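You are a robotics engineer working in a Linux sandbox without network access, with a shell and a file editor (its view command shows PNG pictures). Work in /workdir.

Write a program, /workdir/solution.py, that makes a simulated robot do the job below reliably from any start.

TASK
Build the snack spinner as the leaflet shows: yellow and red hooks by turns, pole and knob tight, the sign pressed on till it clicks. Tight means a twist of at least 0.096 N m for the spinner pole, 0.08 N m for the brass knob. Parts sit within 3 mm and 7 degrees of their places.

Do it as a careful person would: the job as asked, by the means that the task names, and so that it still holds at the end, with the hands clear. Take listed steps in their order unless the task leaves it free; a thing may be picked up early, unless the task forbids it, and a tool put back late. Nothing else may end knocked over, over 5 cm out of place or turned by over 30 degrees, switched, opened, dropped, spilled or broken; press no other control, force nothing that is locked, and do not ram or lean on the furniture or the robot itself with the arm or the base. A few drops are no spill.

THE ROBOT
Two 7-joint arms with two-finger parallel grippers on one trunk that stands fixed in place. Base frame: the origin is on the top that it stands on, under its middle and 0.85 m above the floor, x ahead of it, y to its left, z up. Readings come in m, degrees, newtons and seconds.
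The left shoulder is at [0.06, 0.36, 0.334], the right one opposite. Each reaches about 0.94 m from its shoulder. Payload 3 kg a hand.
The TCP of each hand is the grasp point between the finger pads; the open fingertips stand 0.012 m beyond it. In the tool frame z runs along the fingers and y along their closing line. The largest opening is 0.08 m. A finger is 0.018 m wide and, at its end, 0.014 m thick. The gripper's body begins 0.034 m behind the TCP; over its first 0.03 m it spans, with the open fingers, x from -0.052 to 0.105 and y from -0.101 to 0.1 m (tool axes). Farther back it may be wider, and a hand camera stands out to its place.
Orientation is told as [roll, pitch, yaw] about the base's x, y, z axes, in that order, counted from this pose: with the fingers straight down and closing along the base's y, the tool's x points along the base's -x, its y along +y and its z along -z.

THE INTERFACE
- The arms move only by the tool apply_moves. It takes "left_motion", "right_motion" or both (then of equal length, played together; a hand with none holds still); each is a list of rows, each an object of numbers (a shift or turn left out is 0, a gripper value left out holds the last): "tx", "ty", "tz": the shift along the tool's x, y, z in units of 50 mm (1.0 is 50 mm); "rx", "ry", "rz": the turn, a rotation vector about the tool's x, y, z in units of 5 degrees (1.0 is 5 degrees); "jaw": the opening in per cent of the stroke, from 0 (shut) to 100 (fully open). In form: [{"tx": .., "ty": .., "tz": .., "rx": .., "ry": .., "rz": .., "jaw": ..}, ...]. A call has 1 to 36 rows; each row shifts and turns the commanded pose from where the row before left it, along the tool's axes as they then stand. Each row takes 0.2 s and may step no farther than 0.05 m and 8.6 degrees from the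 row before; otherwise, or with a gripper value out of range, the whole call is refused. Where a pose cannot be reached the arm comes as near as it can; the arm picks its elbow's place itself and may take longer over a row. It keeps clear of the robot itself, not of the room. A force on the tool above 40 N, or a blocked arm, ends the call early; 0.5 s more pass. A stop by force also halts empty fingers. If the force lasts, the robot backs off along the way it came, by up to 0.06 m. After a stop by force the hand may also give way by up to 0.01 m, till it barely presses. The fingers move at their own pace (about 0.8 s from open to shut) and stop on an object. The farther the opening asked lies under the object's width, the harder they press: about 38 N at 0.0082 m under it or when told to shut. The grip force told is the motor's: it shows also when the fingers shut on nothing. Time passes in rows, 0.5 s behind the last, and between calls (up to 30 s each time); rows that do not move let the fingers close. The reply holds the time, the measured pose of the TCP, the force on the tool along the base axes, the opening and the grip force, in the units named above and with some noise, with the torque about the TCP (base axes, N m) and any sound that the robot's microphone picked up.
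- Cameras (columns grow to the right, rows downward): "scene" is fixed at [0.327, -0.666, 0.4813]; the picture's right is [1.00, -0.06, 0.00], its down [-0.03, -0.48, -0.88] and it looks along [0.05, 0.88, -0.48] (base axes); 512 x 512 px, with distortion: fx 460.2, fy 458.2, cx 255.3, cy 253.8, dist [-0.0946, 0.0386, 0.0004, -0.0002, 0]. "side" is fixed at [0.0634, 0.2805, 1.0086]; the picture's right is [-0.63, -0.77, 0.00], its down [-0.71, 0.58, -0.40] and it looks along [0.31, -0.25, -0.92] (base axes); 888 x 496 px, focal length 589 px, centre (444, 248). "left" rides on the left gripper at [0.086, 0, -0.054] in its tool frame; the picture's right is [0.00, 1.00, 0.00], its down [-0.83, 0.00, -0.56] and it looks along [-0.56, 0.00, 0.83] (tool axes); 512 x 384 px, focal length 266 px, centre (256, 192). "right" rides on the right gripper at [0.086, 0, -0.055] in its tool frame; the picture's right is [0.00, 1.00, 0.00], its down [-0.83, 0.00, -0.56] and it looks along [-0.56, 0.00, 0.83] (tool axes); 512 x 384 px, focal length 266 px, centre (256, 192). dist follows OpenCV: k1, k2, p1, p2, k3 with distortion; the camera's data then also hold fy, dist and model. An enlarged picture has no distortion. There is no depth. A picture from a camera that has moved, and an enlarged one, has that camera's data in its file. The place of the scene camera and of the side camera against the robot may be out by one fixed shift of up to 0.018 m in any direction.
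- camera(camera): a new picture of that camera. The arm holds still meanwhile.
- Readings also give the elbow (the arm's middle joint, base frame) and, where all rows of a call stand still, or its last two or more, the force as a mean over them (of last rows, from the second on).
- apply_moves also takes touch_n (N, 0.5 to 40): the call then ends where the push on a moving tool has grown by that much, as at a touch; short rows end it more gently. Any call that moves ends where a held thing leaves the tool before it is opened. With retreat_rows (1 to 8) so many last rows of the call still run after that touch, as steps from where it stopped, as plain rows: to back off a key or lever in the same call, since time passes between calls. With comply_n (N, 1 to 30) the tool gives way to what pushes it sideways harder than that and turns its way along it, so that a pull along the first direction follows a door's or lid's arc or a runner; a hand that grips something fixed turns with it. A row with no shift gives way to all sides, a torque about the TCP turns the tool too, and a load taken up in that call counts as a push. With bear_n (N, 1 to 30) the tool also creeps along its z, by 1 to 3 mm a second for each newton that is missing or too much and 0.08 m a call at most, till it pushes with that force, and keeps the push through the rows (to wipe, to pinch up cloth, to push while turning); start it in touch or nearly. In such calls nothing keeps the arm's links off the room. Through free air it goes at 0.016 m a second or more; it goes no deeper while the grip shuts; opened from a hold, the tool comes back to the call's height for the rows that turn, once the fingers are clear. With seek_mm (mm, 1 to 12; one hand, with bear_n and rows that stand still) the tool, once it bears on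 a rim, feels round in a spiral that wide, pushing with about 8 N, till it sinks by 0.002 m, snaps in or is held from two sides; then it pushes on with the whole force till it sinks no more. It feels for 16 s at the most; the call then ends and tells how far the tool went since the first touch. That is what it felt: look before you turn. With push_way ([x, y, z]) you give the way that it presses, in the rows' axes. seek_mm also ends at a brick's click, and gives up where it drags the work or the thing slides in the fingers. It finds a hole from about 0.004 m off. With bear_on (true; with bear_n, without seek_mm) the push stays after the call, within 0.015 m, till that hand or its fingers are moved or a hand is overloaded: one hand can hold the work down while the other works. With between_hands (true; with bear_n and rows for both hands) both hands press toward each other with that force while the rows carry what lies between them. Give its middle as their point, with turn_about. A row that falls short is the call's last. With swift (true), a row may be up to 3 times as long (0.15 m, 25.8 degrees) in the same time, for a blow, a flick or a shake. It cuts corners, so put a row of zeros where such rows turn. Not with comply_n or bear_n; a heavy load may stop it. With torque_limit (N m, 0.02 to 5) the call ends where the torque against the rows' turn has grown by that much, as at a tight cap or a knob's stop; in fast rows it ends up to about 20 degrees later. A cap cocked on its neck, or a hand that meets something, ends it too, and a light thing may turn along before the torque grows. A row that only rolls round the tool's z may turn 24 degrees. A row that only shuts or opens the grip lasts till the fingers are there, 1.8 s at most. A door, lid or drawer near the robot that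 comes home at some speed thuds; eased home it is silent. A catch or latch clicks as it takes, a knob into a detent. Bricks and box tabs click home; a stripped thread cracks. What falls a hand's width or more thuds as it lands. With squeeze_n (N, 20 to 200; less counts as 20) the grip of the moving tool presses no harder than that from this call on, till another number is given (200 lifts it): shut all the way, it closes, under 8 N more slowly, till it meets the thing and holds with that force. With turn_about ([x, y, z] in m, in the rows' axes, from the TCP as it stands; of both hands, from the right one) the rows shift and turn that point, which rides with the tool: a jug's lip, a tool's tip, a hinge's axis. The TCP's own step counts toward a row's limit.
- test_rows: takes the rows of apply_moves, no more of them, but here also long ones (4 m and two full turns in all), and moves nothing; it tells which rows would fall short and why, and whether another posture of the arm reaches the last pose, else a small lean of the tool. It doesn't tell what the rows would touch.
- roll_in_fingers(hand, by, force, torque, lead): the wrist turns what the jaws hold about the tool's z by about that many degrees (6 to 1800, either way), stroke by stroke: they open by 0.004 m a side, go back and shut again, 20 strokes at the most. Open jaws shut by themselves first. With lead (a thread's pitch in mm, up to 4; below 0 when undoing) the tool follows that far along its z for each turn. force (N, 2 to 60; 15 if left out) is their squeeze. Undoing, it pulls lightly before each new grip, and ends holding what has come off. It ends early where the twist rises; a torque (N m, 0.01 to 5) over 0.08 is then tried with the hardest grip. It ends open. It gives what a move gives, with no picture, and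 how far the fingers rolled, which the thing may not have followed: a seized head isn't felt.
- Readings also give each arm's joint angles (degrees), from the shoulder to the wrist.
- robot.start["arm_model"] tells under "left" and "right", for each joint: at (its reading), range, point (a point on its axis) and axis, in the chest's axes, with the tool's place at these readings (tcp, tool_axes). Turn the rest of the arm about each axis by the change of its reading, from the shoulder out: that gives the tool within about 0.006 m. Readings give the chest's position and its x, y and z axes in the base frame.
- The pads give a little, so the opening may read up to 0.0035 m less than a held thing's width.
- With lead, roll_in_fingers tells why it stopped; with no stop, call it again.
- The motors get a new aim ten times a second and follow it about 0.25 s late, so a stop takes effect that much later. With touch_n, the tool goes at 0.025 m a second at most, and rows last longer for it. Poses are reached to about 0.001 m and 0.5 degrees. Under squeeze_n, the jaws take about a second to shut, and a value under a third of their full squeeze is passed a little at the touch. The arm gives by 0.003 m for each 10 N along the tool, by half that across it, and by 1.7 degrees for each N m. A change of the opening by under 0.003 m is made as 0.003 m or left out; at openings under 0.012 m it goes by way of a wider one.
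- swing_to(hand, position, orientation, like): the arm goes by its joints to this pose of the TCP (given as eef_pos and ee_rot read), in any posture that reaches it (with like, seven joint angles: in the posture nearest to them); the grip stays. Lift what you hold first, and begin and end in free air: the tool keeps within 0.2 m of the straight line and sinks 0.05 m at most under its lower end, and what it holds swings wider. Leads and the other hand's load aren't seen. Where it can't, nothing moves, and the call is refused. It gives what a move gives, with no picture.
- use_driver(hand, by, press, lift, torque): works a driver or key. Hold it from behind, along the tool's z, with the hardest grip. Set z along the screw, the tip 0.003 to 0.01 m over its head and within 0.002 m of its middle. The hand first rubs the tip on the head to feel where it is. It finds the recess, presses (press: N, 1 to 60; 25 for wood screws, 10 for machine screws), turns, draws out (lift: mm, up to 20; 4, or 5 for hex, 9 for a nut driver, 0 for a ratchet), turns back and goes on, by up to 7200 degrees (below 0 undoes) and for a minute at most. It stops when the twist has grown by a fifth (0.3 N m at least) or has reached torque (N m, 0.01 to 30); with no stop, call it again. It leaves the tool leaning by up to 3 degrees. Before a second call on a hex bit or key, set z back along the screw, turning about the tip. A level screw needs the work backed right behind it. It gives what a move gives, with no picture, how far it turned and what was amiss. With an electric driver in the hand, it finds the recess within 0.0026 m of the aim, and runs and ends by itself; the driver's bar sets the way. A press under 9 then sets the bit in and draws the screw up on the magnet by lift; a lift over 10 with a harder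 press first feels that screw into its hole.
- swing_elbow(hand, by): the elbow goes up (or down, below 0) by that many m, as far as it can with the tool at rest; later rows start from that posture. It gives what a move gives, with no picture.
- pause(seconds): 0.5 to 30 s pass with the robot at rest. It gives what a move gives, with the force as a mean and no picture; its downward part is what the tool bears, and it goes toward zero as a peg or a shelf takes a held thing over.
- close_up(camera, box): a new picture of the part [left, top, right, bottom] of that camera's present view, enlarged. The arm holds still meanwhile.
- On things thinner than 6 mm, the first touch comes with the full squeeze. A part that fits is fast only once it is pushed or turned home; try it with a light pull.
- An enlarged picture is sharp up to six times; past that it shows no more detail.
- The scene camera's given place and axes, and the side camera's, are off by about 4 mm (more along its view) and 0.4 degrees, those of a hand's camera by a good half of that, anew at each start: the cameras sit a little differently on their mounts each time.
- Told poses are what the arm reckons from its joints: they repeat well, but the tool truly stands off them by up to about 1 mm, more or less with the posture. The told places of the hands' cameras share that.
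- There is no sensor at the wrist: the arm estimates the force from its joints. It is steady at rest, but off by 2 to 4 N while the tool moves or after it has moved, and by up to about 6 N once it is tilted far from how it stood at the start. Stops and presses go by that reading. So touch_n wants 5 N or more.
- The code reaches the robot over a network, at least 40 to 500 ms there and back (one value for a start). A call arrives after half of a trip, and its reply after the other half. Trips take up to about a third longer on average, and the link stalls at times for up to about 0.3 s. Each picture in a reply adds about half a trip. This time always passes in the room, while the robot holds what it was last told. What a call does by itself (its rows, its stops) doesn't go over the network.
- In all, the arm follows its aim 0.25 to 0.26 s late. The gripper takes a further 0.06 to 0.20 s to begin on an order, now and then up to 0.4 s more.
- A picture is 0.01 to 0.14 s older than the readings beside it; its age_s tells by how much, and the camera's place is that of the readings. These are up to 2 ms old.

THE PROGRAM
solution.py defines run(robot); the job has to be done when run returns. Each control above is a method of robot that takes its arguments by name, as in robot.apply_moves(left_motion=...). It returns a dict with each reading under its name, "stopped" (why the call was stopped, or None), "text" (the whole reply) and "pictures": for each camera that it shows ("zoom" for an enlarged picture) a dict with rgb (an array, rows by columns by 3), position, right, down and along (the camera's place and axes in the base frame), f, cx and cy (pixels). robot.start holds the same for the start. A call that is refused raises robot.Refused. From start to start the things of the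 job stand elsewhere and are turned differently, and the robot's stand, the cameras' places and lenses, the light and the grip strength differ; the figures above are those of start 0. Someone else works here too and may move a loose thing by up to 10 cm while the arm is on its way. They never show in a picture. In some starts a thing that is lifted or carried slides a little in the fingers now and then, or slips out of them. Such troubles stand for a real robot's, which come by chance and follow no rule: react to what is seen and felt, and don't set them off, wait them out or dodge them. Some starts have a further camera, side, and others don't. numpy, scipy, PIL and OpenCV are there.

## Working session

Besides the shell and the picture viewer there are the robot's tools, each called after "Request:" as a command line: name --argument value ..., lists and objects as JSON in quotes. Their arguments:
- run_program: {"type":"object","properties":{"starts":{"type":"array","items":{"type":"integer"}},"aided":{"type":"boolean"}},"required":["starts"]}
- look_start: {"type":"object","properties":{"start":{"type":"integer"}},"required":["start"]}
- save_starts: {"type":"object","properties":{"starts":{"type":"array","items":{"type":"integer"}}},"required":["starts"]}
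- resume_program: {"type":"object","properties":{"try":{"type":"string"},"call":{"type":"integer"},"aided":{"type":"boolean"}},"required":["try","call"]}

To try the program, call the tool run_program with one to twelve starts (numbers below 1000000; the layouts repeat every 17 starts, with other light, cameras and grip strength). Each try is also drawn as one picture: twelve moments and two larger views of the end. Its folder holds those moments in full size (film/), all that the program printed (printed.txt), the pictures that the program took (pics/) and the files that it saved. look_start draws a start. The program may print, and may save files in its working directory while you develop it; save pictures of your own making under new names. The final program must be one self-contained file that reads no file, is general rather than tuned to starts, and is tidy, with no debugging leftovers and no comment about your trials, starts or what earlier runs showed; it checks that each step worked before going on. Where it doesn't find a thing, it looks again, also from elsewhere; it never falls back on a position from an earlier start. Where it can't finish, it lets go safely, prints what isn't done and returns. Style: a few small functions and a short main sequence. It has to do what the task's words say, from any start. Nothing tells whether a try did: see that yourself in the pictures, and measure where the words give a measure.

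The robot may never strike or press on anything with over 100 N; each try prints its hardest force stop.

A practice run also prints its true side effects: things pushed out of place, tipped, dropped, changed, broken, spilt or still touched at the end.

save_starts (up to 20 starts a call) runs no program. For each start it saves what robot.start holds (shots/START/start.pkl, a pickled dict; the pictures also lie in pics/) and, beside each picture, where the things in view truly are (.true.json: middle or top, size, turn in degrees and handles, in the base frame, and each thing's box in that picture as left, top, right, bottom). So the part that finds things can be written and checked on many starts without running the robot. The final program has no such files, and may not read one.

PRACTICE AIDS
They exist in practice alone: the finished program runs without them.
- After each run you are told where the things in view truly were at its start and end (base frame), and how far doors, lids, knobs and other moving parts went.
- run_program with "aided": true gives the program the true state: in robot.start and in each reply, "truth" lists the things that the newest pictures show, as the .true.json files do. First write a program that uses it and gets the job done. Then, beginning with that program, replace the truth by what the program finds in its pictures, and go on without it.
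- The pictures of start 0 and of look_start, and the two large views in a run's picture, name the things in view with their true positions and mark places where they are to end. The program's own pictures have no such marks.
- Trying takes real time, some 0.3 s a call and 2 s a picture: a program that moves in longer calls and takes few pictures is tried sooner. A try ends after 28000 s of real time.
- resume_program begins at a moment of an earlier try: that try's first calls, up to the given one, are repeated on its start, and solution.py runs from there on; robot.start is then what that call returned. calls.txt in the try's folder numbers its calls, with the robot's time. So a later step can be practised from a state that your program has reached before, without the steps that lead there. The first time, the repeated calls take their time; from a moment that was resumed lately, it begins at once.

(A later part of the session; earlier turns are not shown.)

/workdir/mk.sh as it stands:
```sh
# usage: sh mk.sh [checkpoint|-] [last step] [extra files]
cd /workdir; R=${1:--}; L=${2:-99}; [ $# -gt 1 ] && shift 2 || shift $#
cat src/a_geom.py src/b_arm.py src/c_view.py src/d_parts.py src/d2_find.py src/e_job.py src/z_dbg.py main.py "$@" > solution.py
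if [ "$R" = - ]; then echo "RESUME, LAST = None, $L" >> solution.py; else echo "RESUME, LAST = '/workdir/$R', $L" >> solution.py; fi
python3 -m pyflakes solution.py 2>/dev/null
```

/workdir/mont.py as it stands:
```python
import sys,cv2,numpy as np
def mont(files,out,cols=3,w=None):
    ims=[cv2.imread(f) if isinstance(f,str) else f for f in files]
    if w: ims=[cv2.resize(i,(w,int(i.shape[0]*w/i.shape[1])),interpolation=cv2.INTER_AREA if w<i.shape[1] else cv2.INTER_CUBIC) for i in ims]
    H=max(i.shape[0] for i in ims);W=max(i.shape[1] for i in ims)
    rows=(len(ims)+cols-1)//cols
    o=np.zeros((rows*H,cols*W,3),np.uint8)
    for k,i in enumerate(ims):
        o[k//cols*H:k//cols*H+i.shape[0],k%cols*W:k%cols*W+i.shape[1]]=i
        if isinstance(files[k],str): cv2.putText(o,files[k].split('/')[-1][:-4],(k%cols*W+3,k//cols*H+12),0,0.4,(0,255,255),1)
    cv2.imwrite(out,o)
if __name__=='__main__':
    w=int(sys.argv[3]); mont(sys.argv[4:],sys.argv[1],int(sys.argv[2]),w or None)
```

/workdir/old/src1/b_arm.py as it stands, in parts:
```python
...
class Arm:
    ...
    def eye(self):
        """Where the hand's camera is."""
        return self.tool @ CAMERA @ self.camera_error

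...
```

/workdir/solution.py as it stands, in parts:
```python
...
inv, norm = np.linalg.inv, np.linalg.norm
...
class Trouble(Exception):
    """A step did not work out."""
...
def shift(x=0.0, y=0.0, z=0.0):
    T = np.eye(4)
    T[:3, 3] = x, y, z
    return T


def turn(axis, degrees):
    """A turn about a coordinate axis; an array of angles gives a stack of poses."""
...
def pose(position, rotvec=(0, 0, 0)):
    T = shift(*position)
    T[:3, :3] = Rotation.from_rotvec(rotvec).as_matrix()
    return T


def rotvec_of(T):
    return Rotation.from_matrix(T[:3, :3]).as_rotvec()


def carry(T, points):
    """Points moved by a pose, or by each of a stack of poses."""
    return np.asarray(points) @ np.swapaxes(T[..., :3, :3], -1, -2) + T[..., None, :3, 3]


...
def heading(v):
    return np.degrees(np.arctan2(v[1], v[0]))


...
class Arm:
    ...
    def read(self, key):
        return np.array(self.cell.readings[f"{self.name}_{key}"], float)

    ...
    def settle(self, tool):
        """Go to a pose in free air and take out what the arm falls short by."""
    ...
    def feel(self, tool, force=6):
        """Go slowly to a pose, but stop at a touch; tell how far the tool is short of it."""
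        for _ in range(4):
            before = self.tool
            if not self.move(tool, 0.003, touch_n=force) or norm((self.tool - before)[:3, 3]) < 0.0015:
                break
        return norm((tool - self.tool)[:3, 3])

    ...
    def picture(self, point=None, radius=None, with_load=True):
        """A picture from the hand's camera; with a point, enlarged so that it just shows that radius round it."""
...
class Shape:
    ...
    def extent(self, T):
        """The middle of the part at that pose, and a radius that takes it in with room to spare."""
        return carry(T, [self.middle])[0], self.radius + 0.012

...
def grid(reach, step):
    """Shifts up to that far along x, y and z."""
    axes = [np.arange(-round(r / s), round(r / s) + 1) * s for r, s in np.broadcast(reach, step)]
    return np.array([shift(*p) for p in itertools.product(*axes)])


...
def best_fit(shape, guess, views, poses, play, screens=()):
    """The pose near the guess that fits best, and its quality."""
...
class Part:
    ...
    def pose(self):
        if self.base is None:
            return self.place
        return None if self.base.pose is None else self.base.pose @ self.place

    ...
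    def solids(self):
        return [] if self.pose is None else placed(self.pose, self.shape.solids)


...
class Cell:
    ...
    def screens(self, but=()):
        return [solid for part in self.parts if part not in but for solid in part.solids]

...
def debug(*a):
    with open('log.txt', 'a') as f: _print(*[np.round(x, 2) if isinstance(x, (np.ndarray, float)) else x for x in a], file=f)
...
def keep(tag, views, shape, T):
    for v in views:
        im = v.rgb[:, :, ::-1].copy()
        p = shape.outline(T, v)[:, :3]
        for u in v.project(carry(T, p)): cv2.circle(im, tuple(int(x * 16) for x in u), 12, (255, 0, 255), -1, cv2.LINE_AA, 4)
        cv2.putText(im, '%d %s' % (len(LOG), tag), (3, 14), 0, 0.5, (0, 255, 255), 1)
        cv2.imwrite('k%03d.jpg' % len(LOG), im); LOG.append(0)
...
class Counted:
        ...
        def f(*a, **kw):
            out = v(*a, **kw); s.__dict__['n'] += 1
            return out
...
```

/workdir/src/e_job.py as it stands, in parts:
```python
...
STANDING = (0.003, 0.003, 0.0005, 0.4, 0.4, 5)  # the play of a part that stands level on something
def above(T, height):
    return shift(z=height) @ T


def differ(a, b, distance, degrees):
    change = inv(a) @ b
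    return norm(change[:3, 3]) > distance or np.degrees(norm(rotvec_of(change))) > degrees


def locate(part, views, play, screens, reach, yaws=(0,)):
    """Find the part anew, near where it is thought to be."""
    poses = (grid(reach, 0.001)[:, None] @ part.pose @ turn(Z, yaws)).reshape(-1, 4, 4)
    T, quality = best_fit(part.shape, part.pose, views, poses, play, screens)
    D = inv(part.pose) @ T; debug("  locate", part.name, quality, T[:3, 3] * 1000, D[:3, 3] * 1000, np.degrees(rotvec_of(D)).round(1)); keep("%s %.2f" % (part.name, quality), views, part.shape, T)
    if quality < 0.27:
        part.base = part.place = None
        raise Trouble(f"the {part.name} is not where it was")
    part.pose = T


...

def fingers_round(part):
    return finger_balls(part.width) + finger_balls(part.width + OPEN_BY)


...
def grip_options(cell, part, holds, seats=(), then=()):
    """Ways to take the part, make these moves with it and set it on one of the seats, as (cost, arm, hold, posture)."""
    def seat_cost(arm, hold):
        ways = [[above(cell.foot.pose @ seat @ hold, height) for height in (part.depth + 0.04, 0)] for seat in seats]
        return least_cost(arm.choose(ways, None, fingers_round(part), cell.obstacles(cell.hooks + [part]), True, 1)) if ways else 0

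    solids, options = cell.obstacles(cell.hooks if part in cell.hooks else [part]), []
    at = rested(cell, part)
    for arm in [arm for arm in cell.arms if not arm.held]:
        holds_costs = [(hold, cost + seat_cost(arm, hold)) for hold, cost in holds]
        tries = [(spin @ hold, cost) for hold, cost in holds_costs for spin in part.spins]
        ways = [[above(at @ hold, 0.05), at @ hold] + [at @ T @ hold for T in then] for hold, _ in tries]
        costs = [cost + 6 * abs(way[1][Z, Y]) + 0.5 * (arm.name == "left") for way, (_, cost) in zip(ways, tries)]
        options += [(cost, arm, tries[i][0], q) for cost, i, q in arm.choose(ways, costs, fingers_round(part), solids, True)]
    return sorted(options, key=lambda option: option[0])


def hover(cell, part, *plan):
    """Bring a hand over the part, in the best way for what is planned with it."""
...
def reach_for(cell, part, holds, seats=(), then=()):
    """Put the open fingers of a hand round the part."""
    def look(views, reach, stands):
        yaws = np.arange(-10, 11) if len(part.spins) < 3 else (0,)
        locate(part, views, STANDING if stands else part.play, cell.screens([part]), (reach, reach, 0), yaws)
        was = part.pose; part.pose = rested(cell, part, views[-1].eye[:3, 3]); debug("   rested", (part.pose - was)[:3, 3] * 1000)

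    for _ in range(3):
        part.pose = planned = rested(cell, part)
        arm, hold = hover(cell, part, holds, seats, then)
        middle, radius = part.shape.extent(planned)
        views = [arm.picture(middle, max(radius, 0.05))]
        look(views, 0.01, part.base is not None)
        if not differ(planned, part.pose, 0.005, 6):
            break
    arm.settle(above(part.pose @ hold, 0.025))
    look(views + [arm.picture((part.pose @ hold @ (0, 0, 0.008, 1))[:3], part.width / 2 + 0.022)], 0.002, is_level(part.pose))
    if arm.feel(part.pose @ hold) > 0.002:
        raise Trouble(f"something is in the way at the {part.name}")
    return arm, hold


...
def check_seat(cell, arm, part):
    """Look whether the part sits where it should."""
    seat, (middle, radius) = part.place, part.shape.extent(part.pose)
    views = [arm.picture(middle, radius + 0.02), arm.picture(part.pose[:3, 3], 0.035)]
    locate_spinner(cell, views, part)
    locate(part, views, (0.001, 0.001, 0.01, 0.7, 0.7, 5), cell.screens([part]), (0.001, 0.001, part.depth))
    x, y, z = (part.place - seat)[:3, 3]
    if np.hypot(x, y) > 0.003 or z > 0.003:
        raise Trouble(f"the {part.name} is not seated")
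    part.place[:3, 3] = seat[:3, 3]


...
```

```bash
cd /workdir && sed -n 1,30p runs/049_start54/log.txt | cut -c1-150; python3 mont.py /tmp/m.png 4 400 runs/049_start54/k0{05,06}.jpg runs/049_start54/k0{27,28,29,30,31,32,33,34,35,36,37,38}.jpg
```

```text
cal right 0.76 [ 0.62 -0.23 -1.73] [ 0.02 -0.03 -0.04]
cal left 0.82 [-0.91 -1.4  -1.05] [0.04 0.01 0.09]
  look leaflet [0.67] [597.  65. 131.   0.]
  look spinner foot [0.69] [274. 104.  18.   0.]
  look hub [1.08] [356. -95.  20.   1.]
  look sign [0.73] [ 448. -116.   39.    1.]
  look brass knob [0.6] [ 325. -174.   20.   90.]
  look spinner pole [0.54] [ 389. -163.  105.    0.]
  look bearing ring [0.66] [ 258. -153.    9.    9.]
  look yellow hook [0.58 0.42 0.51 0.05 0.08 0.09 0.06] [284. 355.  22.   0.] [405. 355.  21.   1.] [244. 356.  21.   0.]
  look red hook [0.14 0.19 0.13 0.11 0.58 0.52 0.18 0.55] [445. 355.  19.   2.] [325. 355.  21.   1.] [364. 355.  21.   2.]
room [array([ 0.6  , -0.315,  0.14 ]), array([0.685, 0.069, 0.086]), array([0.595, 0.524, 1.   ])]
== checkpoint 0 call 42 t 45.4
grip spinner pole right 1.15 tilt 0.1 [ 28. -19.   3. 157.   1.  42.  15.] t 90.8
  locate spinner pole 0.51 [ 388.57 -163.86    6.17] [-0.58 -0.4  -2.79] [-0.2  1.3 -0. ]
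   rested [-1.24 -0.34  4.09]
  locate spinner pole 0.5 [ 387.18 -163.99    9.35] [-0.13  0.21 -0.92] [ 0.1 -0.4  0. ]
   rested [-0.26 -0.07  0.83]
  shut t=100 [ 389.5 -163.6  176.2] F [-0.8  0.5  2.6] w 9.7 g 38.9 | None | 
  at [ 28.  11.  45. 122. -10.  50. -41.] [72.44 19.41 51.5 ] [24.15  6.47 21.5 ] t 105.0
  held spinner pole 0.48 [ 0.3  -0.04  1.97] [-0.2 -0.8  0. ]
  locate spinner 0.66 [273.9  103.17   0.38] [ 0.16 -0.92  0.25] [-0. -0. -0.]
  held spinner pole 0.55 [-0.35 -0.06 -0.39] [ 0.1 -0.2  0. ]
  locate spinner 0.69 [273.92 103.11   0.54] [ 0.02 -0.06  0.16] [-0.  0. -0.]
    0.4,0.3,11.4(-0) -0.3,-0.0,6.6(-2) -0.1,-0.2,0.4(-2) -0.3,-0.1,-1.6(5) -0.3,-0.1,-1.6(5) -0.3,-0.0,-1.6(8)
  down t=130 [274.1 103.4 192. ] F [-5.5 -2.5  4.6] w 9.7 g 39.2 | None | 
  twists [-0.01 -0.01  0.05 -0.02 -0.05 -0.07 -0.03 -0.03  0.24  0.16  0.14] []
  locate spinner 0.83 [274.35 103.59   0.09] [ 0.43  0.48 -0.45] [-0.  0.  0.]
  locate spinner pole 0.57 [274.33 103.63  21.57] [-0.02  0.03 -0.52] [ 0.2 -0.2 -0. ]
== checkpoint 1 call 168 t 248.7
```

View /tmp/m.png

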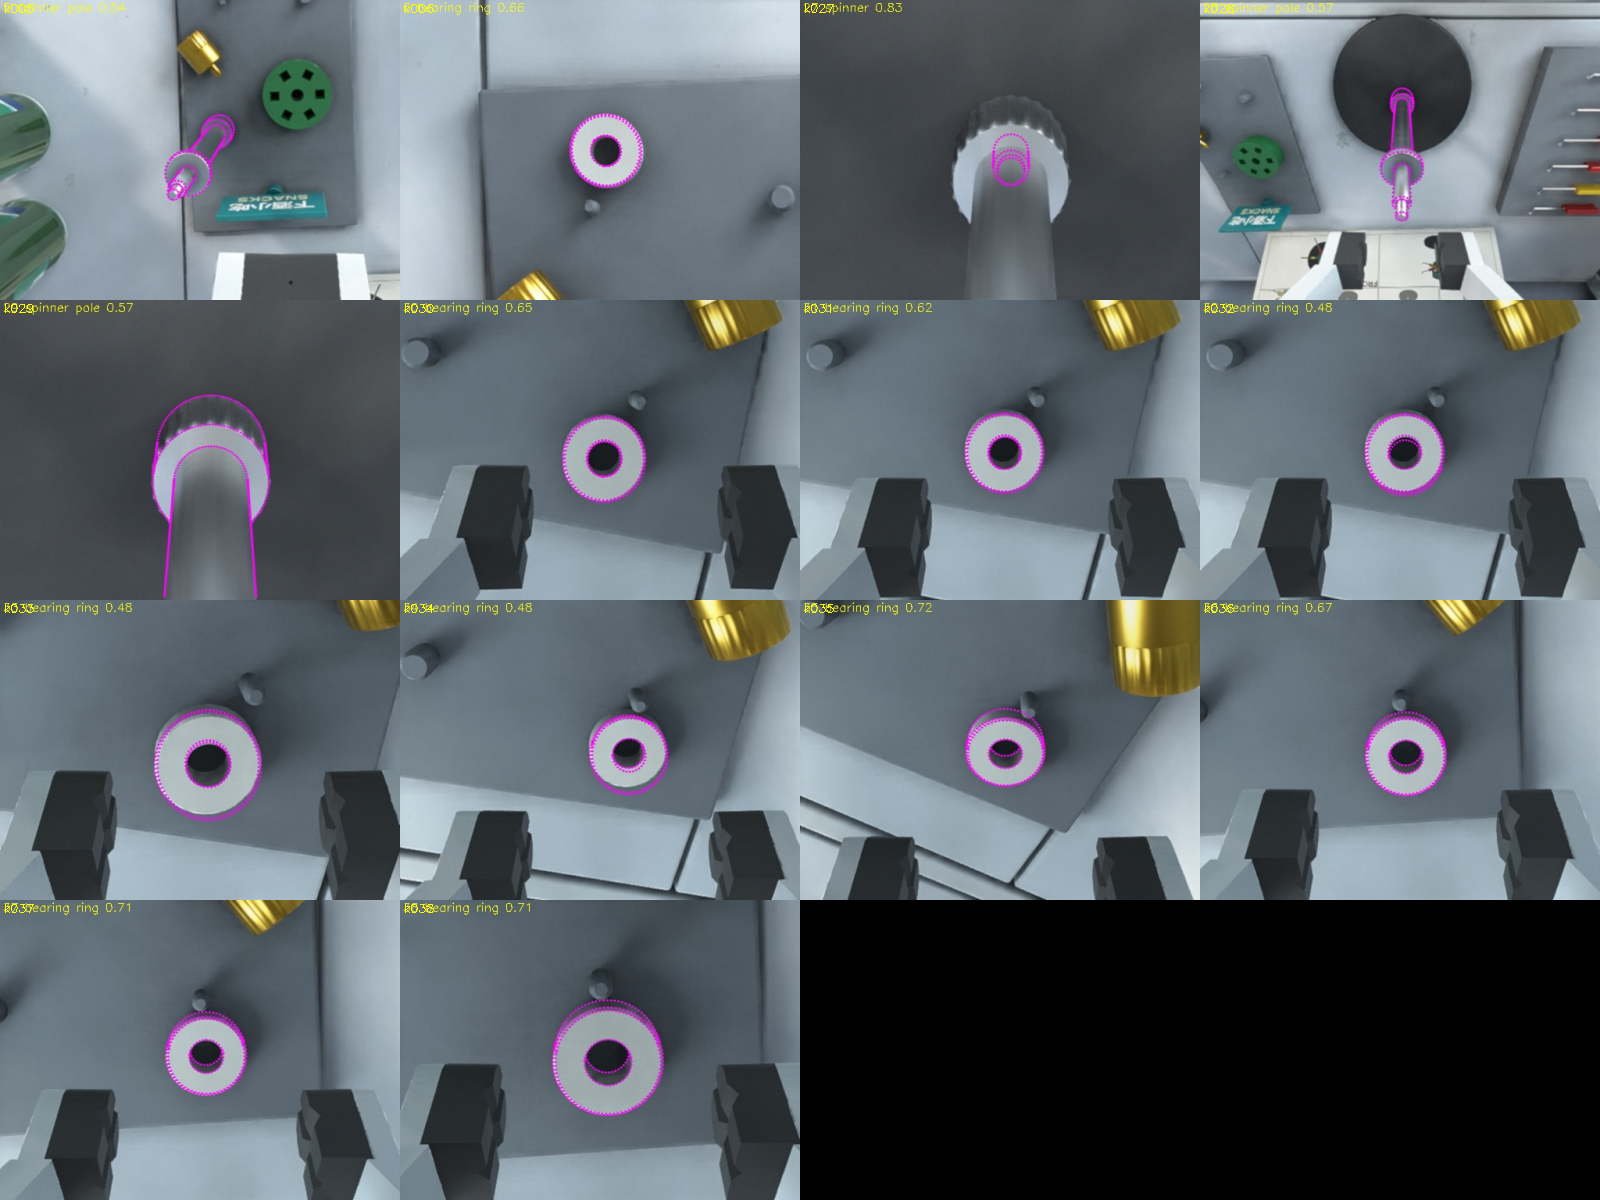

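```bash
cd /workdir && python3 - <<'EOF'
p='src/e_job.py'; s=open(p).read()
a=s.index('def locate(part'); b=s.index('def fingers_round(')
s=s[:a]+'''def locate(part, views, guesses, screens, reach, yaws=(0,)):
    """Find the part anew near one of the guesses, each a pose with its play. A level stand is preferred."""
    found = [(*best_fit(part.shape, T, views, (grid(reach, 0.001)[:, None] @ T @ turn(Z, yaws)).reshape(-1, 4, 4), play, screens), play)
             for T, play in guesses]
    T, quality, _ = max(found, key=lambda f: f[1] + 0.07 * (f[2] is STANDING))
    D = inv(part.pose) @ T; debug("  locate", part.name, np.array([f[1] for f in found]), T[:3, 3] * 1000, D[:3, 3] * 1000, np.degrees(rotvec_of(D)).round(1)); keep("%s %.2f" % (part.name, quality), views, part.shape, T)
    if quality < 0.27:
        part.base = part.place = None
        raise Trouble(f"the {part.name} is not where it was")
    part.pose = T


def locate_spinner(cell, views, but=None):
    spinner = cell.spinner(but)
    yaw = 30 if cell.hub.base and but is not cell.hub else 0.001
    try:
        locate(spinner, views, [(spinner.pose, (0.003, 0.003, 0.0007, 0.1, 0.1, yaw))], but.solids if but else [], (0.008, 0.008, 0), np.arange(-yaw, yaw, 3))
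    finally:
        cell.foot.pose = spinner.pose


def levelled(part):
    return shift(*carry(part.pose, [part.mark])[0]) @ turn(Z, heading(part.pose[:3, X])) @ shift(*-part.mark)


def rested(cell, part, T, eye=(0.3, 0.1, 9)):
    """That pose of the part, drawn along the line of sight until it just stands on the table or a board."""
    points = carry(T, [point for point in part.shape.points if point[Z] > -0.0001])  # without a hook's peg
    ground = np.zeros(len(points))
    for at, half, _ in (board.solids[0] for board in (cell.part_board, cell.hook_board)):
        ground[(abs(carry(inv(at), points)) < half - 0.004)[:, :2].all(1)] = at[Z, 3] + half[Z]
    sunk, sight = (ground - points[:, Z]).max(), eye - T[:3, 3]
    return shift(*sight / sight[Z] * sunk) @ T if sunk > -0.006 else T


def look_closely(cell, part, views, reach):
    """Find the part anew, standing level or as it was thought to lie."""
    guesses = [] if part.base else [(part.pose, part.play)]
    if part.pose[Z, Z] > 0.7:
        guesses.append((rested(cell, part, levelled(part)), STANDING))
    locate(part, views, guesses, cell.screens([part]), (reach, reach, 0), np.arange(-10, 11) if len(part.spins) < 3 else (0,))
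    part.pose = rested(cell, part, part.pose, views[-1].eye[:3, 3])


'''+s[b:]
s=s.replace("    at = rested(cell, part)\n","    at = rested(cell, part, levelled(part) if part.pose[Z, Z] > 0.98 else part.pose)\n")
a=s.index('    def look(views, reach, stands)'); b=s.index('    if arm.feel(part.pose @ hold) > 0.002')
s=s[:a]+'''    for _ in range(3):
        planned = part.pose = rested(cell, part, levelled(part) if part.pose[Z, Z] > 0.98 else part.pose)
        arm, hold = hover(cell, part, holds, seats, then)
        middle, radius = part.shape.extent(planned)
        views = [arm.picture(middle, max(radius, 0.05))]
        look_closely(cell, part, views, 0.01)
        if not differ(planned, part.pose, 0.005, 6):
            break
    arm.settle(above(part.pose @ hold, 0.025))
    look_closely(cell, part, views + [arm.picture((part.pose @ hold @ (0, 0, 0.008, 1))[:3], part.width / 2 + 0.022)], 0.002)
'''+s[b:]
s=s.replace("locate(part, views, (0.001, 0.001, 0.01, 0.7, 0.7, 5), cell.screens([part])","locate(part, views, [(part.pose, (0.001, 0.001, 0.01, 0.7, 0.7, 5))], cell.screens([part])")
open(p,'w').write(s)
EOF
grep -n "is_level\|rested(" src/*.py; sh mk.sh; python3 -c "import ast;ast.parse(open('solution.py').read())"; cat rep.py
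```

```text
src/e_job.py:46:def rested(cell, part, T, eye=(0.3, 0.1, 9)):
src/e_job.py:60:        guesses.append((rested(cell, part, levelled(part)), STANDING))
src/e_job.py:62:    part.pose = rested(cell, part, part.pose, views[-1].eye[:3, 3])
src/e_job.py:80:    at = rested(cell, part, levelled(part) if part.pose[Z, Z] > 0.98 else part.pose)
src/e_job.py:104:        planned = part.pose = rested(cell, part, levelled(part) if part.pose[Z, Z] > 0.98 else part.pose)
import sys,glob,re
for d in sorted(glob.glob(f'/workdir/runs/{sys.argv[1]}_*'),key=lambda s:int(s.split('start')[1])):
    try: L=open(d+'/log.txt').read().split('\n')
    except: print(d,'no log'); continue
    print('==',d.split('/')[-1],'layout',int(d.split('start')[1])%17)
    step=-1
    for l in L:
        if l.startswith('== check'): step=l.split()[2]
        m=re.match(r'  held (.*?) ([\d.]+) \[(.*?)\] \[(.*?)\]',l)
        if m:
            a=[float(x) for x in m[3].split()]; b=[float(x) for x in m[4].split()]
            if max(map(abs,a))>2 or max(map(abs,b))>2 or float(m[2])<0.3: print(' ',step,l)
        m=re.match(r'  locate (.*?) ([\d.]+) \[',l)
        if m and float(m[2])<0.35: print(' ',step,l)
        if l.startswith('!!') or l.startswith('  twists') or 'bear' in l and 'snap' in l: print(' ',step,l[:200])
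        if l.startswith('hub') and not l.endswith(' 0'): print(' ',step,'turn',l.split(']')[-1])
```

```bash
cd /workdir && python3 - <<'EOF'
s=open('rep.py').read()
s=s.replace("""m=re.match(r'  locate (.*?) ([\\d.]+) \\[',l)
        if m and float(m[2])<0.35""","""m=re.match(r'  locate (.*?) \\[(.*?)\\] \\[',l)
        if m and max(map(float,m[2].split()))<0.35""")
open('rep.py','w').write(s)
EOF
```

```text
(no output)
```

Request:
run_program --starts '[55,56,57,58,59,60,61,62]'

```text
start 55: the program ran to its end; ended at 562 s after 401 calls; force stops 4, the hardest at 52 N; side effects: none; picture: runs/053_start55/film.png
truly, at the start (base frame, m): spinner foot middle [0.362, 0.116, 0.018], turned -107.0 degrees; bearing ring middle [0.221, -0.169, 0.014], turned -156.0 degrees; spinner hub middle [0.203, -0.088, 0.017], turned 90.0 degrees; yellow hook middle [0.256, 0.337, 0.023], turned -78.0 degrees; yellow hook middle [0.295, 0.345, 0.023], turned -78.0 degrees; red hook middle [0.334, 0.354, 0.023], turned -78.0 degrees; red hook middle [0.373, 0.362, 0.023], turned -78.0 degrees; yellow hook middle [0.413, 0.371, 0.023], turned -78.0 degrees; red hook middle [0.452, 0.379, 0.023], turned -78.0 degrees; spinner pole middle [0.375, -0.185, 0.106], turned -90.0 degrees; brass knob middle [0.289, -0.17, 0.023], turned 116.0 degrees; snack sign middle [0.435, -0.14, 0.042], turned -90.0 degrees; spinner leaflet middle [0.626, 0.098, 0.133], turned -90.0 degrees; right curtain middle [0.176, 0.723, 0.359], slid to 0.6446 (shut 0.0, open 0.806); bean packet middle [0.18, 0.59, 0.06], turned -90.0 degrees; hook board middle [0.355, 0.354, 0.011], turned -78.0 degrees
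truly, at the end (base frame, m): spinner foot middle [0.367, 0.137, 0.018], turned -153.0 degrees; bearing ring middle [0.221, -0.169, 0.014], turned -156.0 degrees; spinner hub middle [0.203, -0.088, 0.017], turned 90.0 degrees; yellow hook middle [0.256, 0.337, 0.023], turned -78.0 degrees; yellow hook middle [0.295, 0.345, 0.023], turned -78.0 degrees; red hook middle [0.334, 0.354, 0.023], turned -78.0 degrees; red hook middle [0.373, 0.362, 0.023], turned -78.0 degrees; yellow hook middle [0.413, 0.371, 0.023], turned -78.0 degrees; red hook middle [0.452, 0.379, 0.023], turned -78.0 degrees; spinner pole middle [0.367, 0.137, 0.118], turned -105.0 degrees; brass knob middle [0.291, -0.168, 0.023], turned 35.0 degrees; snack sign middle [0.435, -0.14, 0.042], turned -90.0 degrees; crown cap middle [0.392, -0.351, 0.273], turned -76.0 degrees; crown cap middle [0.421, -0.485, 0.273], turned -98.0 degrees; crown cap middle [0.49, -0.343, 0.273], turned -52.0 degrees; crown cap middle [0.513, -0.463, 0.273], turned -112.0 degrees
truly, parts that move: right curtain slides from 0 (shut) to 806 (open) mm: 644.6 at the start, 644.6 to 644.6 on the way, 644.6 at the end; ring pull turns from 0 (shut) to 85 (open) degrees: -0 at the start, -0 to -0 on the way, -0 at the end
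spinner pole: the left hand was stopped: stopped in row 9 (left hand): the held thing left the tool; the commanded pose is now the measured one
spinner pole: the right hand was stopped: stopped in row 8 (right hand): the held thing left the tool; the commanded pose is now the measured one
spinner pole: the right hand was stopped: stopped in row 1 (right hand): the force on the tool passed its limit at 51 N (the readings are from after the stop); the commanded pose is now the measured one
spinner pole: the right hand was stopped: stopped in row 9 (right hand): the force on the tool passed its limit at 52 N (the readings are from after the stop); the commanded pose is now the measured one
spinner pole: the spinner pole is not where it was
FAILED gave up at the spinner pole

start 56: the program ran to its end; ended at 2142 s after 1844 calls; force stops 0; side effects: spinner sign is still touched; picture: runs/053_start56/film.png
truly, at the start (base frame, m): spinner foot middle [0.273, 0.144, 0.018], turned 2.0 degrees; bearing ring middle [0.222, -0.131, 0.014], turned -147.0 degrees; spinner hub middle [0.326, -0.095, 0.019], turned 64.0 degrees; yellow hook middle [0.25, 0.356, 0.023], turned -90.0 degrees; yellow hook middle [0.29, 0.356, 0.023], turned -90.0 degrees; red hook middle [0.33, 0.356, 0.023], turned -90.0 degrees; red hook middle [0.37, 0.356, 0.023], turned -90.0 degrees; yellow hook middle [0.41, 0.356, 0.023], turned -90.0 degrees; red hook middle [0.45, 0.356, 0.023], turned -90.0 degrees; spinner pole middle [0.372, -0.218, 0.106], turned -85.0 degrees; brass knob middle [0.092, -0.206, 0.013], turned -12.0 degrees; snack sign middle [0.428, -0.168, 0.042], turned -85.0 degrees; spinner leaflet middle [0.628, 0.091, 0.133], turned -90.0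 degrees; hook board middle [0.35, 0.352, 0.011], turned -90.0 degrees; bean packet middle [0.18, 0.59, 0.06], turned -90.0 degrees; right curtain middle [0.175, 0.723, 0.359], slid to 0.6446 (shut 0.0, open 0.806)
truly, at the end (base frame, m): spinner foot middle [0.273, 0.144, 0.018], turned 2.0 degrees; bearing ring middle [0.273, 0.144, 0.176], turned 89.0 degrees; spinner hub middle [0.273, 0.143, 0.191], turned -4.0 degrees; yellow hook middle [0.312, 0.201, 0.202], turned 56.0 degrees; yellow hook middle [0.203, 0.148, 0.202], turned 176.0 degrees; red hook middle [0.242, 0.207, 0.202], turned 116.0 degrees; red hook middle [0.343, 0.138, 0.202], turned -4.0 degrees; yellow hook middle [0.303, 0.08, 0.202], turned -64.0 degrees; red hook middle [0.233, 0.085, 0.202], turned -124.0 degrees; spinner pole middle [0.273, 0.144, 0.118], turned 95.0 degrees; brass knob middle [0.273, 0.143, 0.224], turned 47.0 degrees; snack sign middle [0.333, -0.358, 0.647], turned -126.0 degrees; crown cap middle [0.392, -0.351, 0.273], turned -76.0 degrees; crown cap middle [0.421, -0.485, 0.273], turned -98.0 degrees; crown cap middle [0.49, -0.343, 0.273], turned -52.0 degrees; crown cap middle [0.513, -0.463, 0.273], turned -112.0 degrees
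truly, parts that move: right curtain slides from 0 (shut) to 806 (open) mm: 644.6 at the start, 644.6 to 644.6 on the way, 644.6 at the end; ring pull turns from 0 (shut) to 85 (open) degrees: -0 at the start, -0 to -0 on the way, -0 at the end
yellow hook: something is in the way at the yellow hook
sign: the sign does not go on to the spinner
sign: the sign does not go on to the spinner
sign: the sign does not go on to the spinner
sign: the sign does not go on to the spinner
sign: the sign does not go on to the spinner
FAILED gave up at the sign

start 57: the program ran to its end; ended at 1422 s after 1030 calls; force stops 0; side effects: none; picture: runs/053_start57/film.png
truly, at the start (base frame, m): spinner foot middle [0.325, 0.109, 0.018], turned -14.0 degrees; bearing ring middle [0.233, -0.132, 0.014], turned -75.0 degrees; spinner hub middle [0.321, -0.07, 0.02], turned 97.0 degrees; yellow hook middle [0.25, 0.372, 0.023], turned -98.0 degrees; yellow hook middle [0.289, 0.367, 0.023], turned -98.0 degrees; red hook middle [0.329, 0.361, 0.023], turned -98.0 degrees; red hook middle [0.369, 0.356, 0.023], turned -98.0 degrees; yellow hook middle [0.408, 0.35, 0.023], turned -98.0 degrees; red hook middle [0.448, 0.345, 0.023], turned -98.0 degrees; spinner pole middle [0.382, -0.195, 0.106], turned -89.0 degrees; brass knob middle [0.248, -0.218, 0.023], turned -101.0 degrees; snack sign middle [0.441, -0.148, 0.042], turned -89.0 degrees; spinner leaflet middle [0.634, 0.108, 0.133], turned -92.0 degrees; hook board middle [0.348, 0.354, 0.011], turned -98.0 degrees; right curtain middle [0.176, 0.723, 0.359], slid to 0.6446 (shut 0.0, open 0.806); bean packet middle [0.18, 0.59, 0.06], turned -90.0 degrees
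truly, at the end (base frame, m): spinner foot middle [0.328, 0.109, 0.018], turned -19.0 degrees; bearing ring middle [0.327, 0.109, 0.176], turned 168.0 degrees; spinner hub middle [0.328, 0.109, 0.191], turned 17.0 degrees; yellow hook middle [0.276, 0.157, 0.202], turned 137.0 degrees; yellow hook middle [0.313, 0.041, 0.202], turned -103.0 degrees; red hook middle [0.343, 0.178, 0.202], turned 77.0 degrees; red hook middle [0.261, 0.088, 0.202], turned -163.0 degrees; yellow hook middle [0.395, 0.13, 0.202], turned 17.0 degrees; red hook middle [0.38, 0.062, 0.202], turned -43.0 degrees; spinner pole middle [0.328, 0.109, 0.118], turned 86.0 degrees; brass knob middle [0.328, 0.109, 0.224], turned 4.0 degrees; snack sign middle [0.328, 0.109, 0.266], turned -103.0 degrees; crown cap middle [0.392, -0.351, 0.273], turned -76.0 degrees; crown cap middle [0.421, -0.485, 0.273], turned -98.0 degrees; crown cap middle [0.49, -0.343, 0.273], turned -52.0 degrees; crown cap middle [0.513, -0.463, 0.273], turned -112.0 degrees
truly, parts that move: right curtain slides from 0 (shut) to 806 (open) mm: 644.6 at the start, 644.6 to 644.6 on the way, 644.6 at the end; ring pull turns from 0 (shut) to 85 (open) degrees: -0 at the start, -0 to -0 on the way, -0 at the end
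spinner pole: the right hand was stopped: stopped in row 9 (right hand): the held thing left the tool; the commanded pose is now the measured one
spinner pole: the right hand was stopped: stopped in row 9 (right hand): the held thing left the tool; the commanded pose is now the measured one
DONE

start 58: the program ran to its end; ended at 1524 s after 1177 calls; force stops 0; side effects: none; picture: runs/053_start58/film.png
truly, at the start (base frame, m): spinner foot middle [0.258, 0.218, 0.018], turned -128.0 degrees; bearing ring middle [0.42, 0.04, 0.004], turned -160.0 degrees; spinner hub middle [0.325, -0.119, 0.021], turned -16.0 degrees; yellow hook middle [0.263, 0.446, 0.023], turned -82.0 degrees; yellow hook middle [0.303, 0.451, 0.023], turned -82.0 degrees; red hook middle [0.342, 0.457, 0.023], turned -82.0 degrees; red hook middle [0.382, 0.462, 0.023], turned -82.0 degrees; yellow hook middle [0.422, 0.467, 0.023], turned -82.0 degrees; red hook middle [0.461, 0.472, 0.023], turned -82.0 degrees; spinner pole middle [0.387, -0.125, 0.106], turned -92.0 degrees; brass knob middle [0.259, -0.014, 0.023], turned 169.0 degrees; snack sign middle [0.449, -0.083, 0.042], turned -92.0 degrees; spinner leaflet middle [0.634, 0.208, 0.133], turned -88.0 degrees; crown cap middle [0.49, -0.243, 0.273], turned -52.0 degrees; hook board middle [0.363, 0.455, 0.011], turned -82.0 degrees; crown cap middle [0.392, -0.251, 0.273], turned -76.0 degrees
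truly, at the end (base frame, m): spinner foot middle [0.258, 0.218, 0.018], turned -129.0 degrees; bearing ring middle [0.258, 0.218, 0.176], turned 3.0 degrees; spinner hub middle [0.259, 0.218, 0.191], turned -165.0 degrees; yellow hook middle [0.308, 0.169, 0.202], turned -45.0 degrees; yellow hook middle [0.191, 0.2, 0.202], turned -165.0 degrees; red hook middle [0.24, 0.151, 0.202], turned -105.0 degrees; red hook middle [0.209, 0.268, 0.202], turned 135.0 degrees; yellow hook middle [0.277, 0.286, 0.202], turned 75.0 degrees; red hook middle [0.326, 0.236, 0.202], turned 15.0 degrees; spinner pole middle [0.258, 0.218, 0.118], turned -154.0 degrees; brass knob middle [0.258, 0.218, 0.224], turned -3.0 degrees; snack sign middle [0.258, 0.218, 0.266], turned -165.0 degrees; crown cap middle [0.421, -0.385, 0.273], turned -98.0 degrees; crown cap middle [0.392, -0.251, 0.273], turned -76.0 degrees; crown cap middle [0.513, -0.363, 0.273], turned -112.0 degrees; crown cap middle [0.49, -0.243, 0.273], turned -52.0 degrees
truly, parts that move: ring pull turns from 0 (shut) to 85 (open) degrees: -0 at the start, -0 to -0 on the way, -0 at the end; right curtain slides from 0 (shut) to 806 (open) mm: 644.6 at the start, 644.6 to 644.6 on the way, 644.6 at the end
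yellow hook: the left arm was stopped on its way: stopped in row 8 (left hand): the arm was blocked (arm near the robot's body); the commanded pose is now the measured one
DONE

start 59: the program ran to its end; ended at 1354 s after 1011 calls; force stops 0; side effects: none; picture: runs/053_start59/film.png
truly, at the start (base frame, m): spinner foot middle [0.362, 0.165, 0.018], turned -113.0 degrees; bearing ring middle [0.231, -0.117, 0.011], turned 74.0 degrees; spinner hub middle [0.36, -0.027, 0.021], turned -138.0 degrees; yellow hook middle [0.257, 0.397, 0.023], turned -85.0 degrees; yellow hook middle [0.297, 0.4, 0.023], turned -85.0 degrees; red hook middle [0.336, 0.403, 0.023], turned -85.0 degrees; red hook middle [0.376, 0.406, 0.023], turned -85.0 degrees; yellow hook middle [0.416, 0.41, 0.023], turned -85.0 degrees; red hook middle [0.456, 0.413, 0.023], turned -85.0 degrees; spinner pole middle [0.391, -0.139, 0.106], turned -93.0 degrees; brass knob middle [0.277, -0.077, 0.023], turned 0.0 degrees; snack sign middle [0.454, -0.098, 0.042], turned -93.0 degrees; spinner leaflet middle [0.613, 0.112, 0.133], turned -92.0 degrees; hook board middle [0.357, 0.401, 0.011], turned -85.0 degrees; bean packet middle [0.18, 0.64, 0.06], turned -90.0 degrees; right curtain middle [0.176, 0.773, 0.359], slid to 0.6446 (shut 0.0, open 0.806)
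truly, at the end (base frame, m): spinner foot middle [0.362, 0.165, 0.018], turned -113.0 degrees; bearing ring middle [0.362, 0.166, 0.176], turned -106.0 degrees; spinner hub middle [0.363, 0.165, 0.191], turned -89.0 degrees; yellow hook middle [0.423, 0.202, 0.202], turned 31.0 degrees; yellow hook middle [0.301, 0.199, 0.202], turned 151.0 degrees; red hook middle [0.303, 0.129, 0.202], turned -149.0 degrees; red hook middle [0.425, 0.132, 0.202], turned -29.0 degrees; yellow hook middle [0.365, 0.095, 0.202], turned -89.0 degrees; red hook middle [0.361, 0.235, 0.202], turned 91.0 degrees; spinner pole middle [0.362, 0.165, 0.118], turned -75.0 degrees; brass knob middle [0.362, 0.165, 0.224], turned -42.0 degrees; snack sign middle [0.362, 0.165, 0.266], turned -29.0 degrees; crown cap middle [0.392, -0.301, 0.273], turned -76.0 degrees; crown cap middle [0.421, -0.435, 0.273], turned -98.0 degrees; crown cap middle [0.49, -0.293, 0.273], turned -52.0 degrees; crown cap middle [0.513, -0.413, 0.273], turned -112.0 degrees
truly, parts that move: right curtain slides from 0 (shut) to 806 (open) mm: 644.6 at the start, 644.6 to 644.6 on the way, 644.6 at the end; ring pull turns from 0 (shut) to 85 (open) degrees: -0 at the start, -0 to -0 on the way, -0 at the end
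bearing ring: the bearing ring is not seated
DONE

start 60: the program crashed; ended at 390 s after 310 calls; force stops 1, the hardest at 52 N; side effects: none; picture: runs/053_start60/film.png
truly, at the start (base frame, m): spinner foot middle [0.244, 0.098, 0.018], turned -106.0 degrees; bearing ring middle [0.483, -0.134, 0.011], turned -180.0 degrees; spinner hub middle [0.35, -0.07, 0.02], turned 103.0 degrees; yellow hook middle [0.239, 0.359, 0.023], turned -94.0 degrees; yellow hook middle [0.279, 0.356, 0.023], turned -94.0 degrees; red hook middle [0.319, 0.353, 0.023], turned -94.0 degrees; red hook middle [0.359, 0.351, 0.023], turned -94.0 degrees; yellow hook middle [0.399, 0.348, 0.023], turned -94.0 degrees; red hook middle [0.439, 0.345, 0.023], turned -94.0 degrees; spinner pole middle [0.35, -0.204, 0.106], turned -111.0 degrees; brass knob middle [0.27, -0.162, 0.023], turned 95.0 degrees; snack sign middle [0.422, -0.183, 0.042], turned -111.0 degrees; spinner leaflet middle [0.624, 0.095, 0.133], turned -93.0 degrees; right curtain middle [0.176, 0.723, 0.359], slid to 0.6446 (shut 0.0, open 0.806); hook board middle [0.339, 0.348, 0.011], turned -94.0 degrees; bean packet middle [0.18, 0.59, 0.06], turned -90.0 degrees
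truly, at the end (base frame, m): spinner foot middle [0.597, -0.146, 0.083], turned -27.0 degrees; bearing ring middle [0.204, -0.299, 0.032], turned 104.0 degrees; spinner hub middle [0.35, -0.07, 0.02], turned 103.0 degrees; yellow hook middle [0.239, 0.359, 0.023], turned -94.0 degrees; yellow hook middle [0.279, 0.356, 0.023], turned -94.0 degrees; red hook middle [0.319, 0.353, 0.023], turned -94.0 degrees; red hook middle [0.359, 0.351, 0.023], turned -94.0 degrees; yellow hook middle [0.399, 0.348, 0.023], turned -94.0 degrees; red hook middle [0.439, 0.345, 0.023], turned -94.0 degrees; spinner pole middle [0.658, -0.208, 0.133], turned 146.0 degrees; brass knob middle [0.27, -0.162, 0.023], turned 95.0 degrees; snack sign middle [0.422, -0.183, 0.042], turned -111.0 degrees; crown cap middle [0.493, -0.351, 0.273], turned -56.0 degrees; crown cap middle [0.392, -0.351, 0.273], turned -76.0 degrees; pole board middle [0.338, -0.151, 0.011], turned -111.0 degrees; spinner leaflet middle [0.615, 0.14, 0.133], turned -85.0 degrees
truly, parts that move: right curtain slides from 0 (shut) to 806 (open) mm: 644.6 at the start, 644.6 to 644.6 on the way, 644.6 at the end; ring pull turns from 0 (shut) to 85 (open) degrees: -0 at the start, -0 to -0 on the way, -0 at the end
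bearing ring: the bearing ring is not seated
bearing ring: the fingers missed the bearing ring
bearing ring: the fingers missed the bearing ring
bearing ring: the fingers missed the bearing ring
bearing ring: the fingers missed the bearing ring
FAILED gave up at the bearing ring
Traceback (most recent call last):
  File "solution.py", line 1345, in run
    arm.park()
    ~~~~~~~~^^
  File "solution.py", line 434, in park
    self.swing(PARKED)
    ~~~~~~~~~~^^^^^^^^
  File "solution.py", line 337, in swing
    if all(self.hop(q) for q in path):
       ~~~^^^^^^^^^^^^^^^^^^^^^^^^^^^
  File "solution.py", line 337, in <genexpr>
    if all(self.hop(q) for q in path):
           ~~~~~~~~^^^
  File "solution.py", line 352, in hop
    raise Trouble(f"the {self.name} arm was stopped on its way: {stopped}")
<run_path>.Trouble: the right arm was stopped on its way: stopped (right hand): the force on the tool passed its limit at 52 N (the readings are from after the stop); the commanded pose is now the measured one

start 61: the program ran to its end; ended at 1453 s after 955 calls; force stops 0; side effects: none; picture: runs/053_start61/film.png
truly, at the start (base frame, m): spinner foot middle [0.33, 0.143, 0.018], turned 85.0 degrees; bearing ring middle [0.427, -0.081, 0.012], turned 127.0 degrees; spinner hub middle [0.33, -0.129, 0.021], turned -93.0 degrees; yellow hook middle [0.256, 0.358, 0.023], turned -92.0 degrees; yellow hook middle [0.296, 0.357, 0.023], turned -92.0 degrees; red hook middle [0.336, 0.355, 0.023], turned -92.0 degrees; red hook middle [0.376, 0.354, 0.023], turned -92.0 degrees; yellow hook middle [0.416, 0.353, 0.023], turned -92.0 degrees; red hook middle [0.456, 0.351, 0.023], turned -92.0 degrees; spinner pole middle [0.356, -0.201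, 0.106], turned -93.0 degrees; brass knob middle [0.286, -0.227, 0.023], turned -115.0 degrees; snack sign middle [0.418, -0.159, 0.042], turned -93.0 degrees; spinner leaflet middle [0.599, 0.099, 0.133], turned -90.0 degrees; hook board middle [0.356, 0.351, 0.011], turned -92.0 degrees; crown cap middle [0.49, -0.343, 0.273], turned -52.0 degrees; bean packet middle [0.18, 0.59, 0.06], turned -90.0 degrees
truly, at the end (base frame, m): spinner foot middle [0.33, 0.143, 0.018], turned 84.0 degrees; bearing ring middle [0.33, 0.143, 0.176], turned 66.0 degrees; spinner hub middle [0.33, 0.143, 0.191], turned -128.0 degrees; yellow hook middle [0.304, 0.208, 0.202], turned 112.0 degrees; yellow hook middle [0.399, 0.133, 0.202], turned -8.0 degrees; red hook middle [0.374, 0.198, 0.202], turned 52.0 degrees; red hook middle [0.26, 0.153, 0.202], turned 172.0 degrees; yellow hook middle [0.286, 0.088, 0.202], turned -128.0 degrees; red hook middle [0.356, 0.078, 0.202], turned -68.0 degrees; spinner pole middle [0.33, 0.143, 0.118], turned 70.0 degrees; brass knob middle [0.33, 0.143, 0.224], turned -57.0 degrees; snack sign middle [0.33, 0.143, 0.266], turned -69.0 degrees; crown cap middle [0.392, -0.351, 0.273], turned -76.0 degrees; crown cap middle [0.421, -0.485, 0.273], turned -98.0 degrees; crown cap middle [0.49, -0.343, 0.273], turned -52.0 degrees; crown cap middle [0.513, -0.463, 0.273], turned -112.0 degrees
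truly, parts that move: ring pull turns from 0 (shut) to 85 (open) degrees: -0 at the start, -0 to -0 on the way, -0 at the end; right curtain slides from 0 (shut) to 806 (open) mm: 644.6 at the start, 644.6 to 644.6 on the way, 644.6 at the end
DONE

start 62: the program ran to its end; ended at 1395 s after 975 calls; force stops 0; side effects: none; picture: runs/053_start62/film.png
truly, at the start (base frame, m): spinner foot middle [0.282, 0.115, 0.018], turned -160.0 degrees; bearing ring middle [0.293, -0.111, 0.014], turned -5.0 degrees; spinner hub middle [0.351, -0.097, 0.021], turned -95.0 degrees; yellow hook middle [0.254, 0.357, 0.023], turned -94.0 degrees; yellow hook middle [0.294, 0.354, 0.023], turned -94.0 degrees; red hook middle [0.334, 0.352, 0.023], turned -94.0 degrees; red hook middle [0.374, 0.349, 0.023], turned -94.0 degrees; yellow hook middle [0.414, 0.346, 0.023], turned -94.0 degrees; red hook middle [0.454, 0.343, 0.023], turned -94.0 degrees; spinner pole middle [0.375, -0.169, 0.106], turned -95.0 degrees; brass knob middle [0.281, -0.056, 0.023], turned -76.0 degrees; snack sign middle [0.439, -0.13, 0.042], turned -95.0 degrees; spinner leaflet middle [0.607, 0.059, 0.133], turned -89.0 degrees; right curtain middle [0.176, 0.723, 0.359], slid to 0.6446 (shut 0.0, open 0.806); bean packet middle [0.18, 0.59, 0.06], turned -90.0 degrees; hook board middle [0.354, 0.346, 0.011], turned -94.0 degrees
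truly, at the end (base frame, m): spinner foot middle [0.282, 0.115, 0.018], turned -160.0 degrees; bearing ring middle [0.282, 0.115, 0.176], turned 83.0 degrees; spinner hub middle [0.282, 0.115, 0.191], turned -47.0 degrees; yellow hook middle [0.234, 0.166, 0.202], turned 133.0 degrees; yellow hook middle [0.351, 0.131, 0.202], turned 13.0 degrees; red hook middle [0.302, 0.182, 0.202], turned 73.0 degrees; red hook middle [0.33, 0.064, 0.202], turned -47.0 degrees; yellow hook middle [0.262, 0.048, 0.202], turned -107.0 degrees; red hook middle [0.214, 0.099, 0.202], turned -167.0 degrees; spinner pole middle [0.282, 0.115, 0.118], turned -22.0 degrees; brass knob middle [0.282, 0.115, 0.224], turned -39.0 degrees; snack sign middle [0.282, 0.115, 0.266], turned 14.0 degrees; crown cap middle [0.392, -0.351, 0.273], turned -76.0 degrees; crown cap middle [0.421, -0.485, 0.273], turned -98.0 degrees; crown cap middle [0.49, -0.343, 0.273], turned -52.0 degrees; crown cap middle [0.513, -0.463, 0.273], turned -112.0 degrees
truly, parts that move: right curtain slides from 0 (shut) to 806 (open) mm: 644.6 at the start, 644.6 to 644.6 on the way, 644.6 at the end; ring pull turns from 0 (shut) to 85 (open) degrees: -0 at the start, -0 to -0 on the way, -0 at the end
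DONE
```

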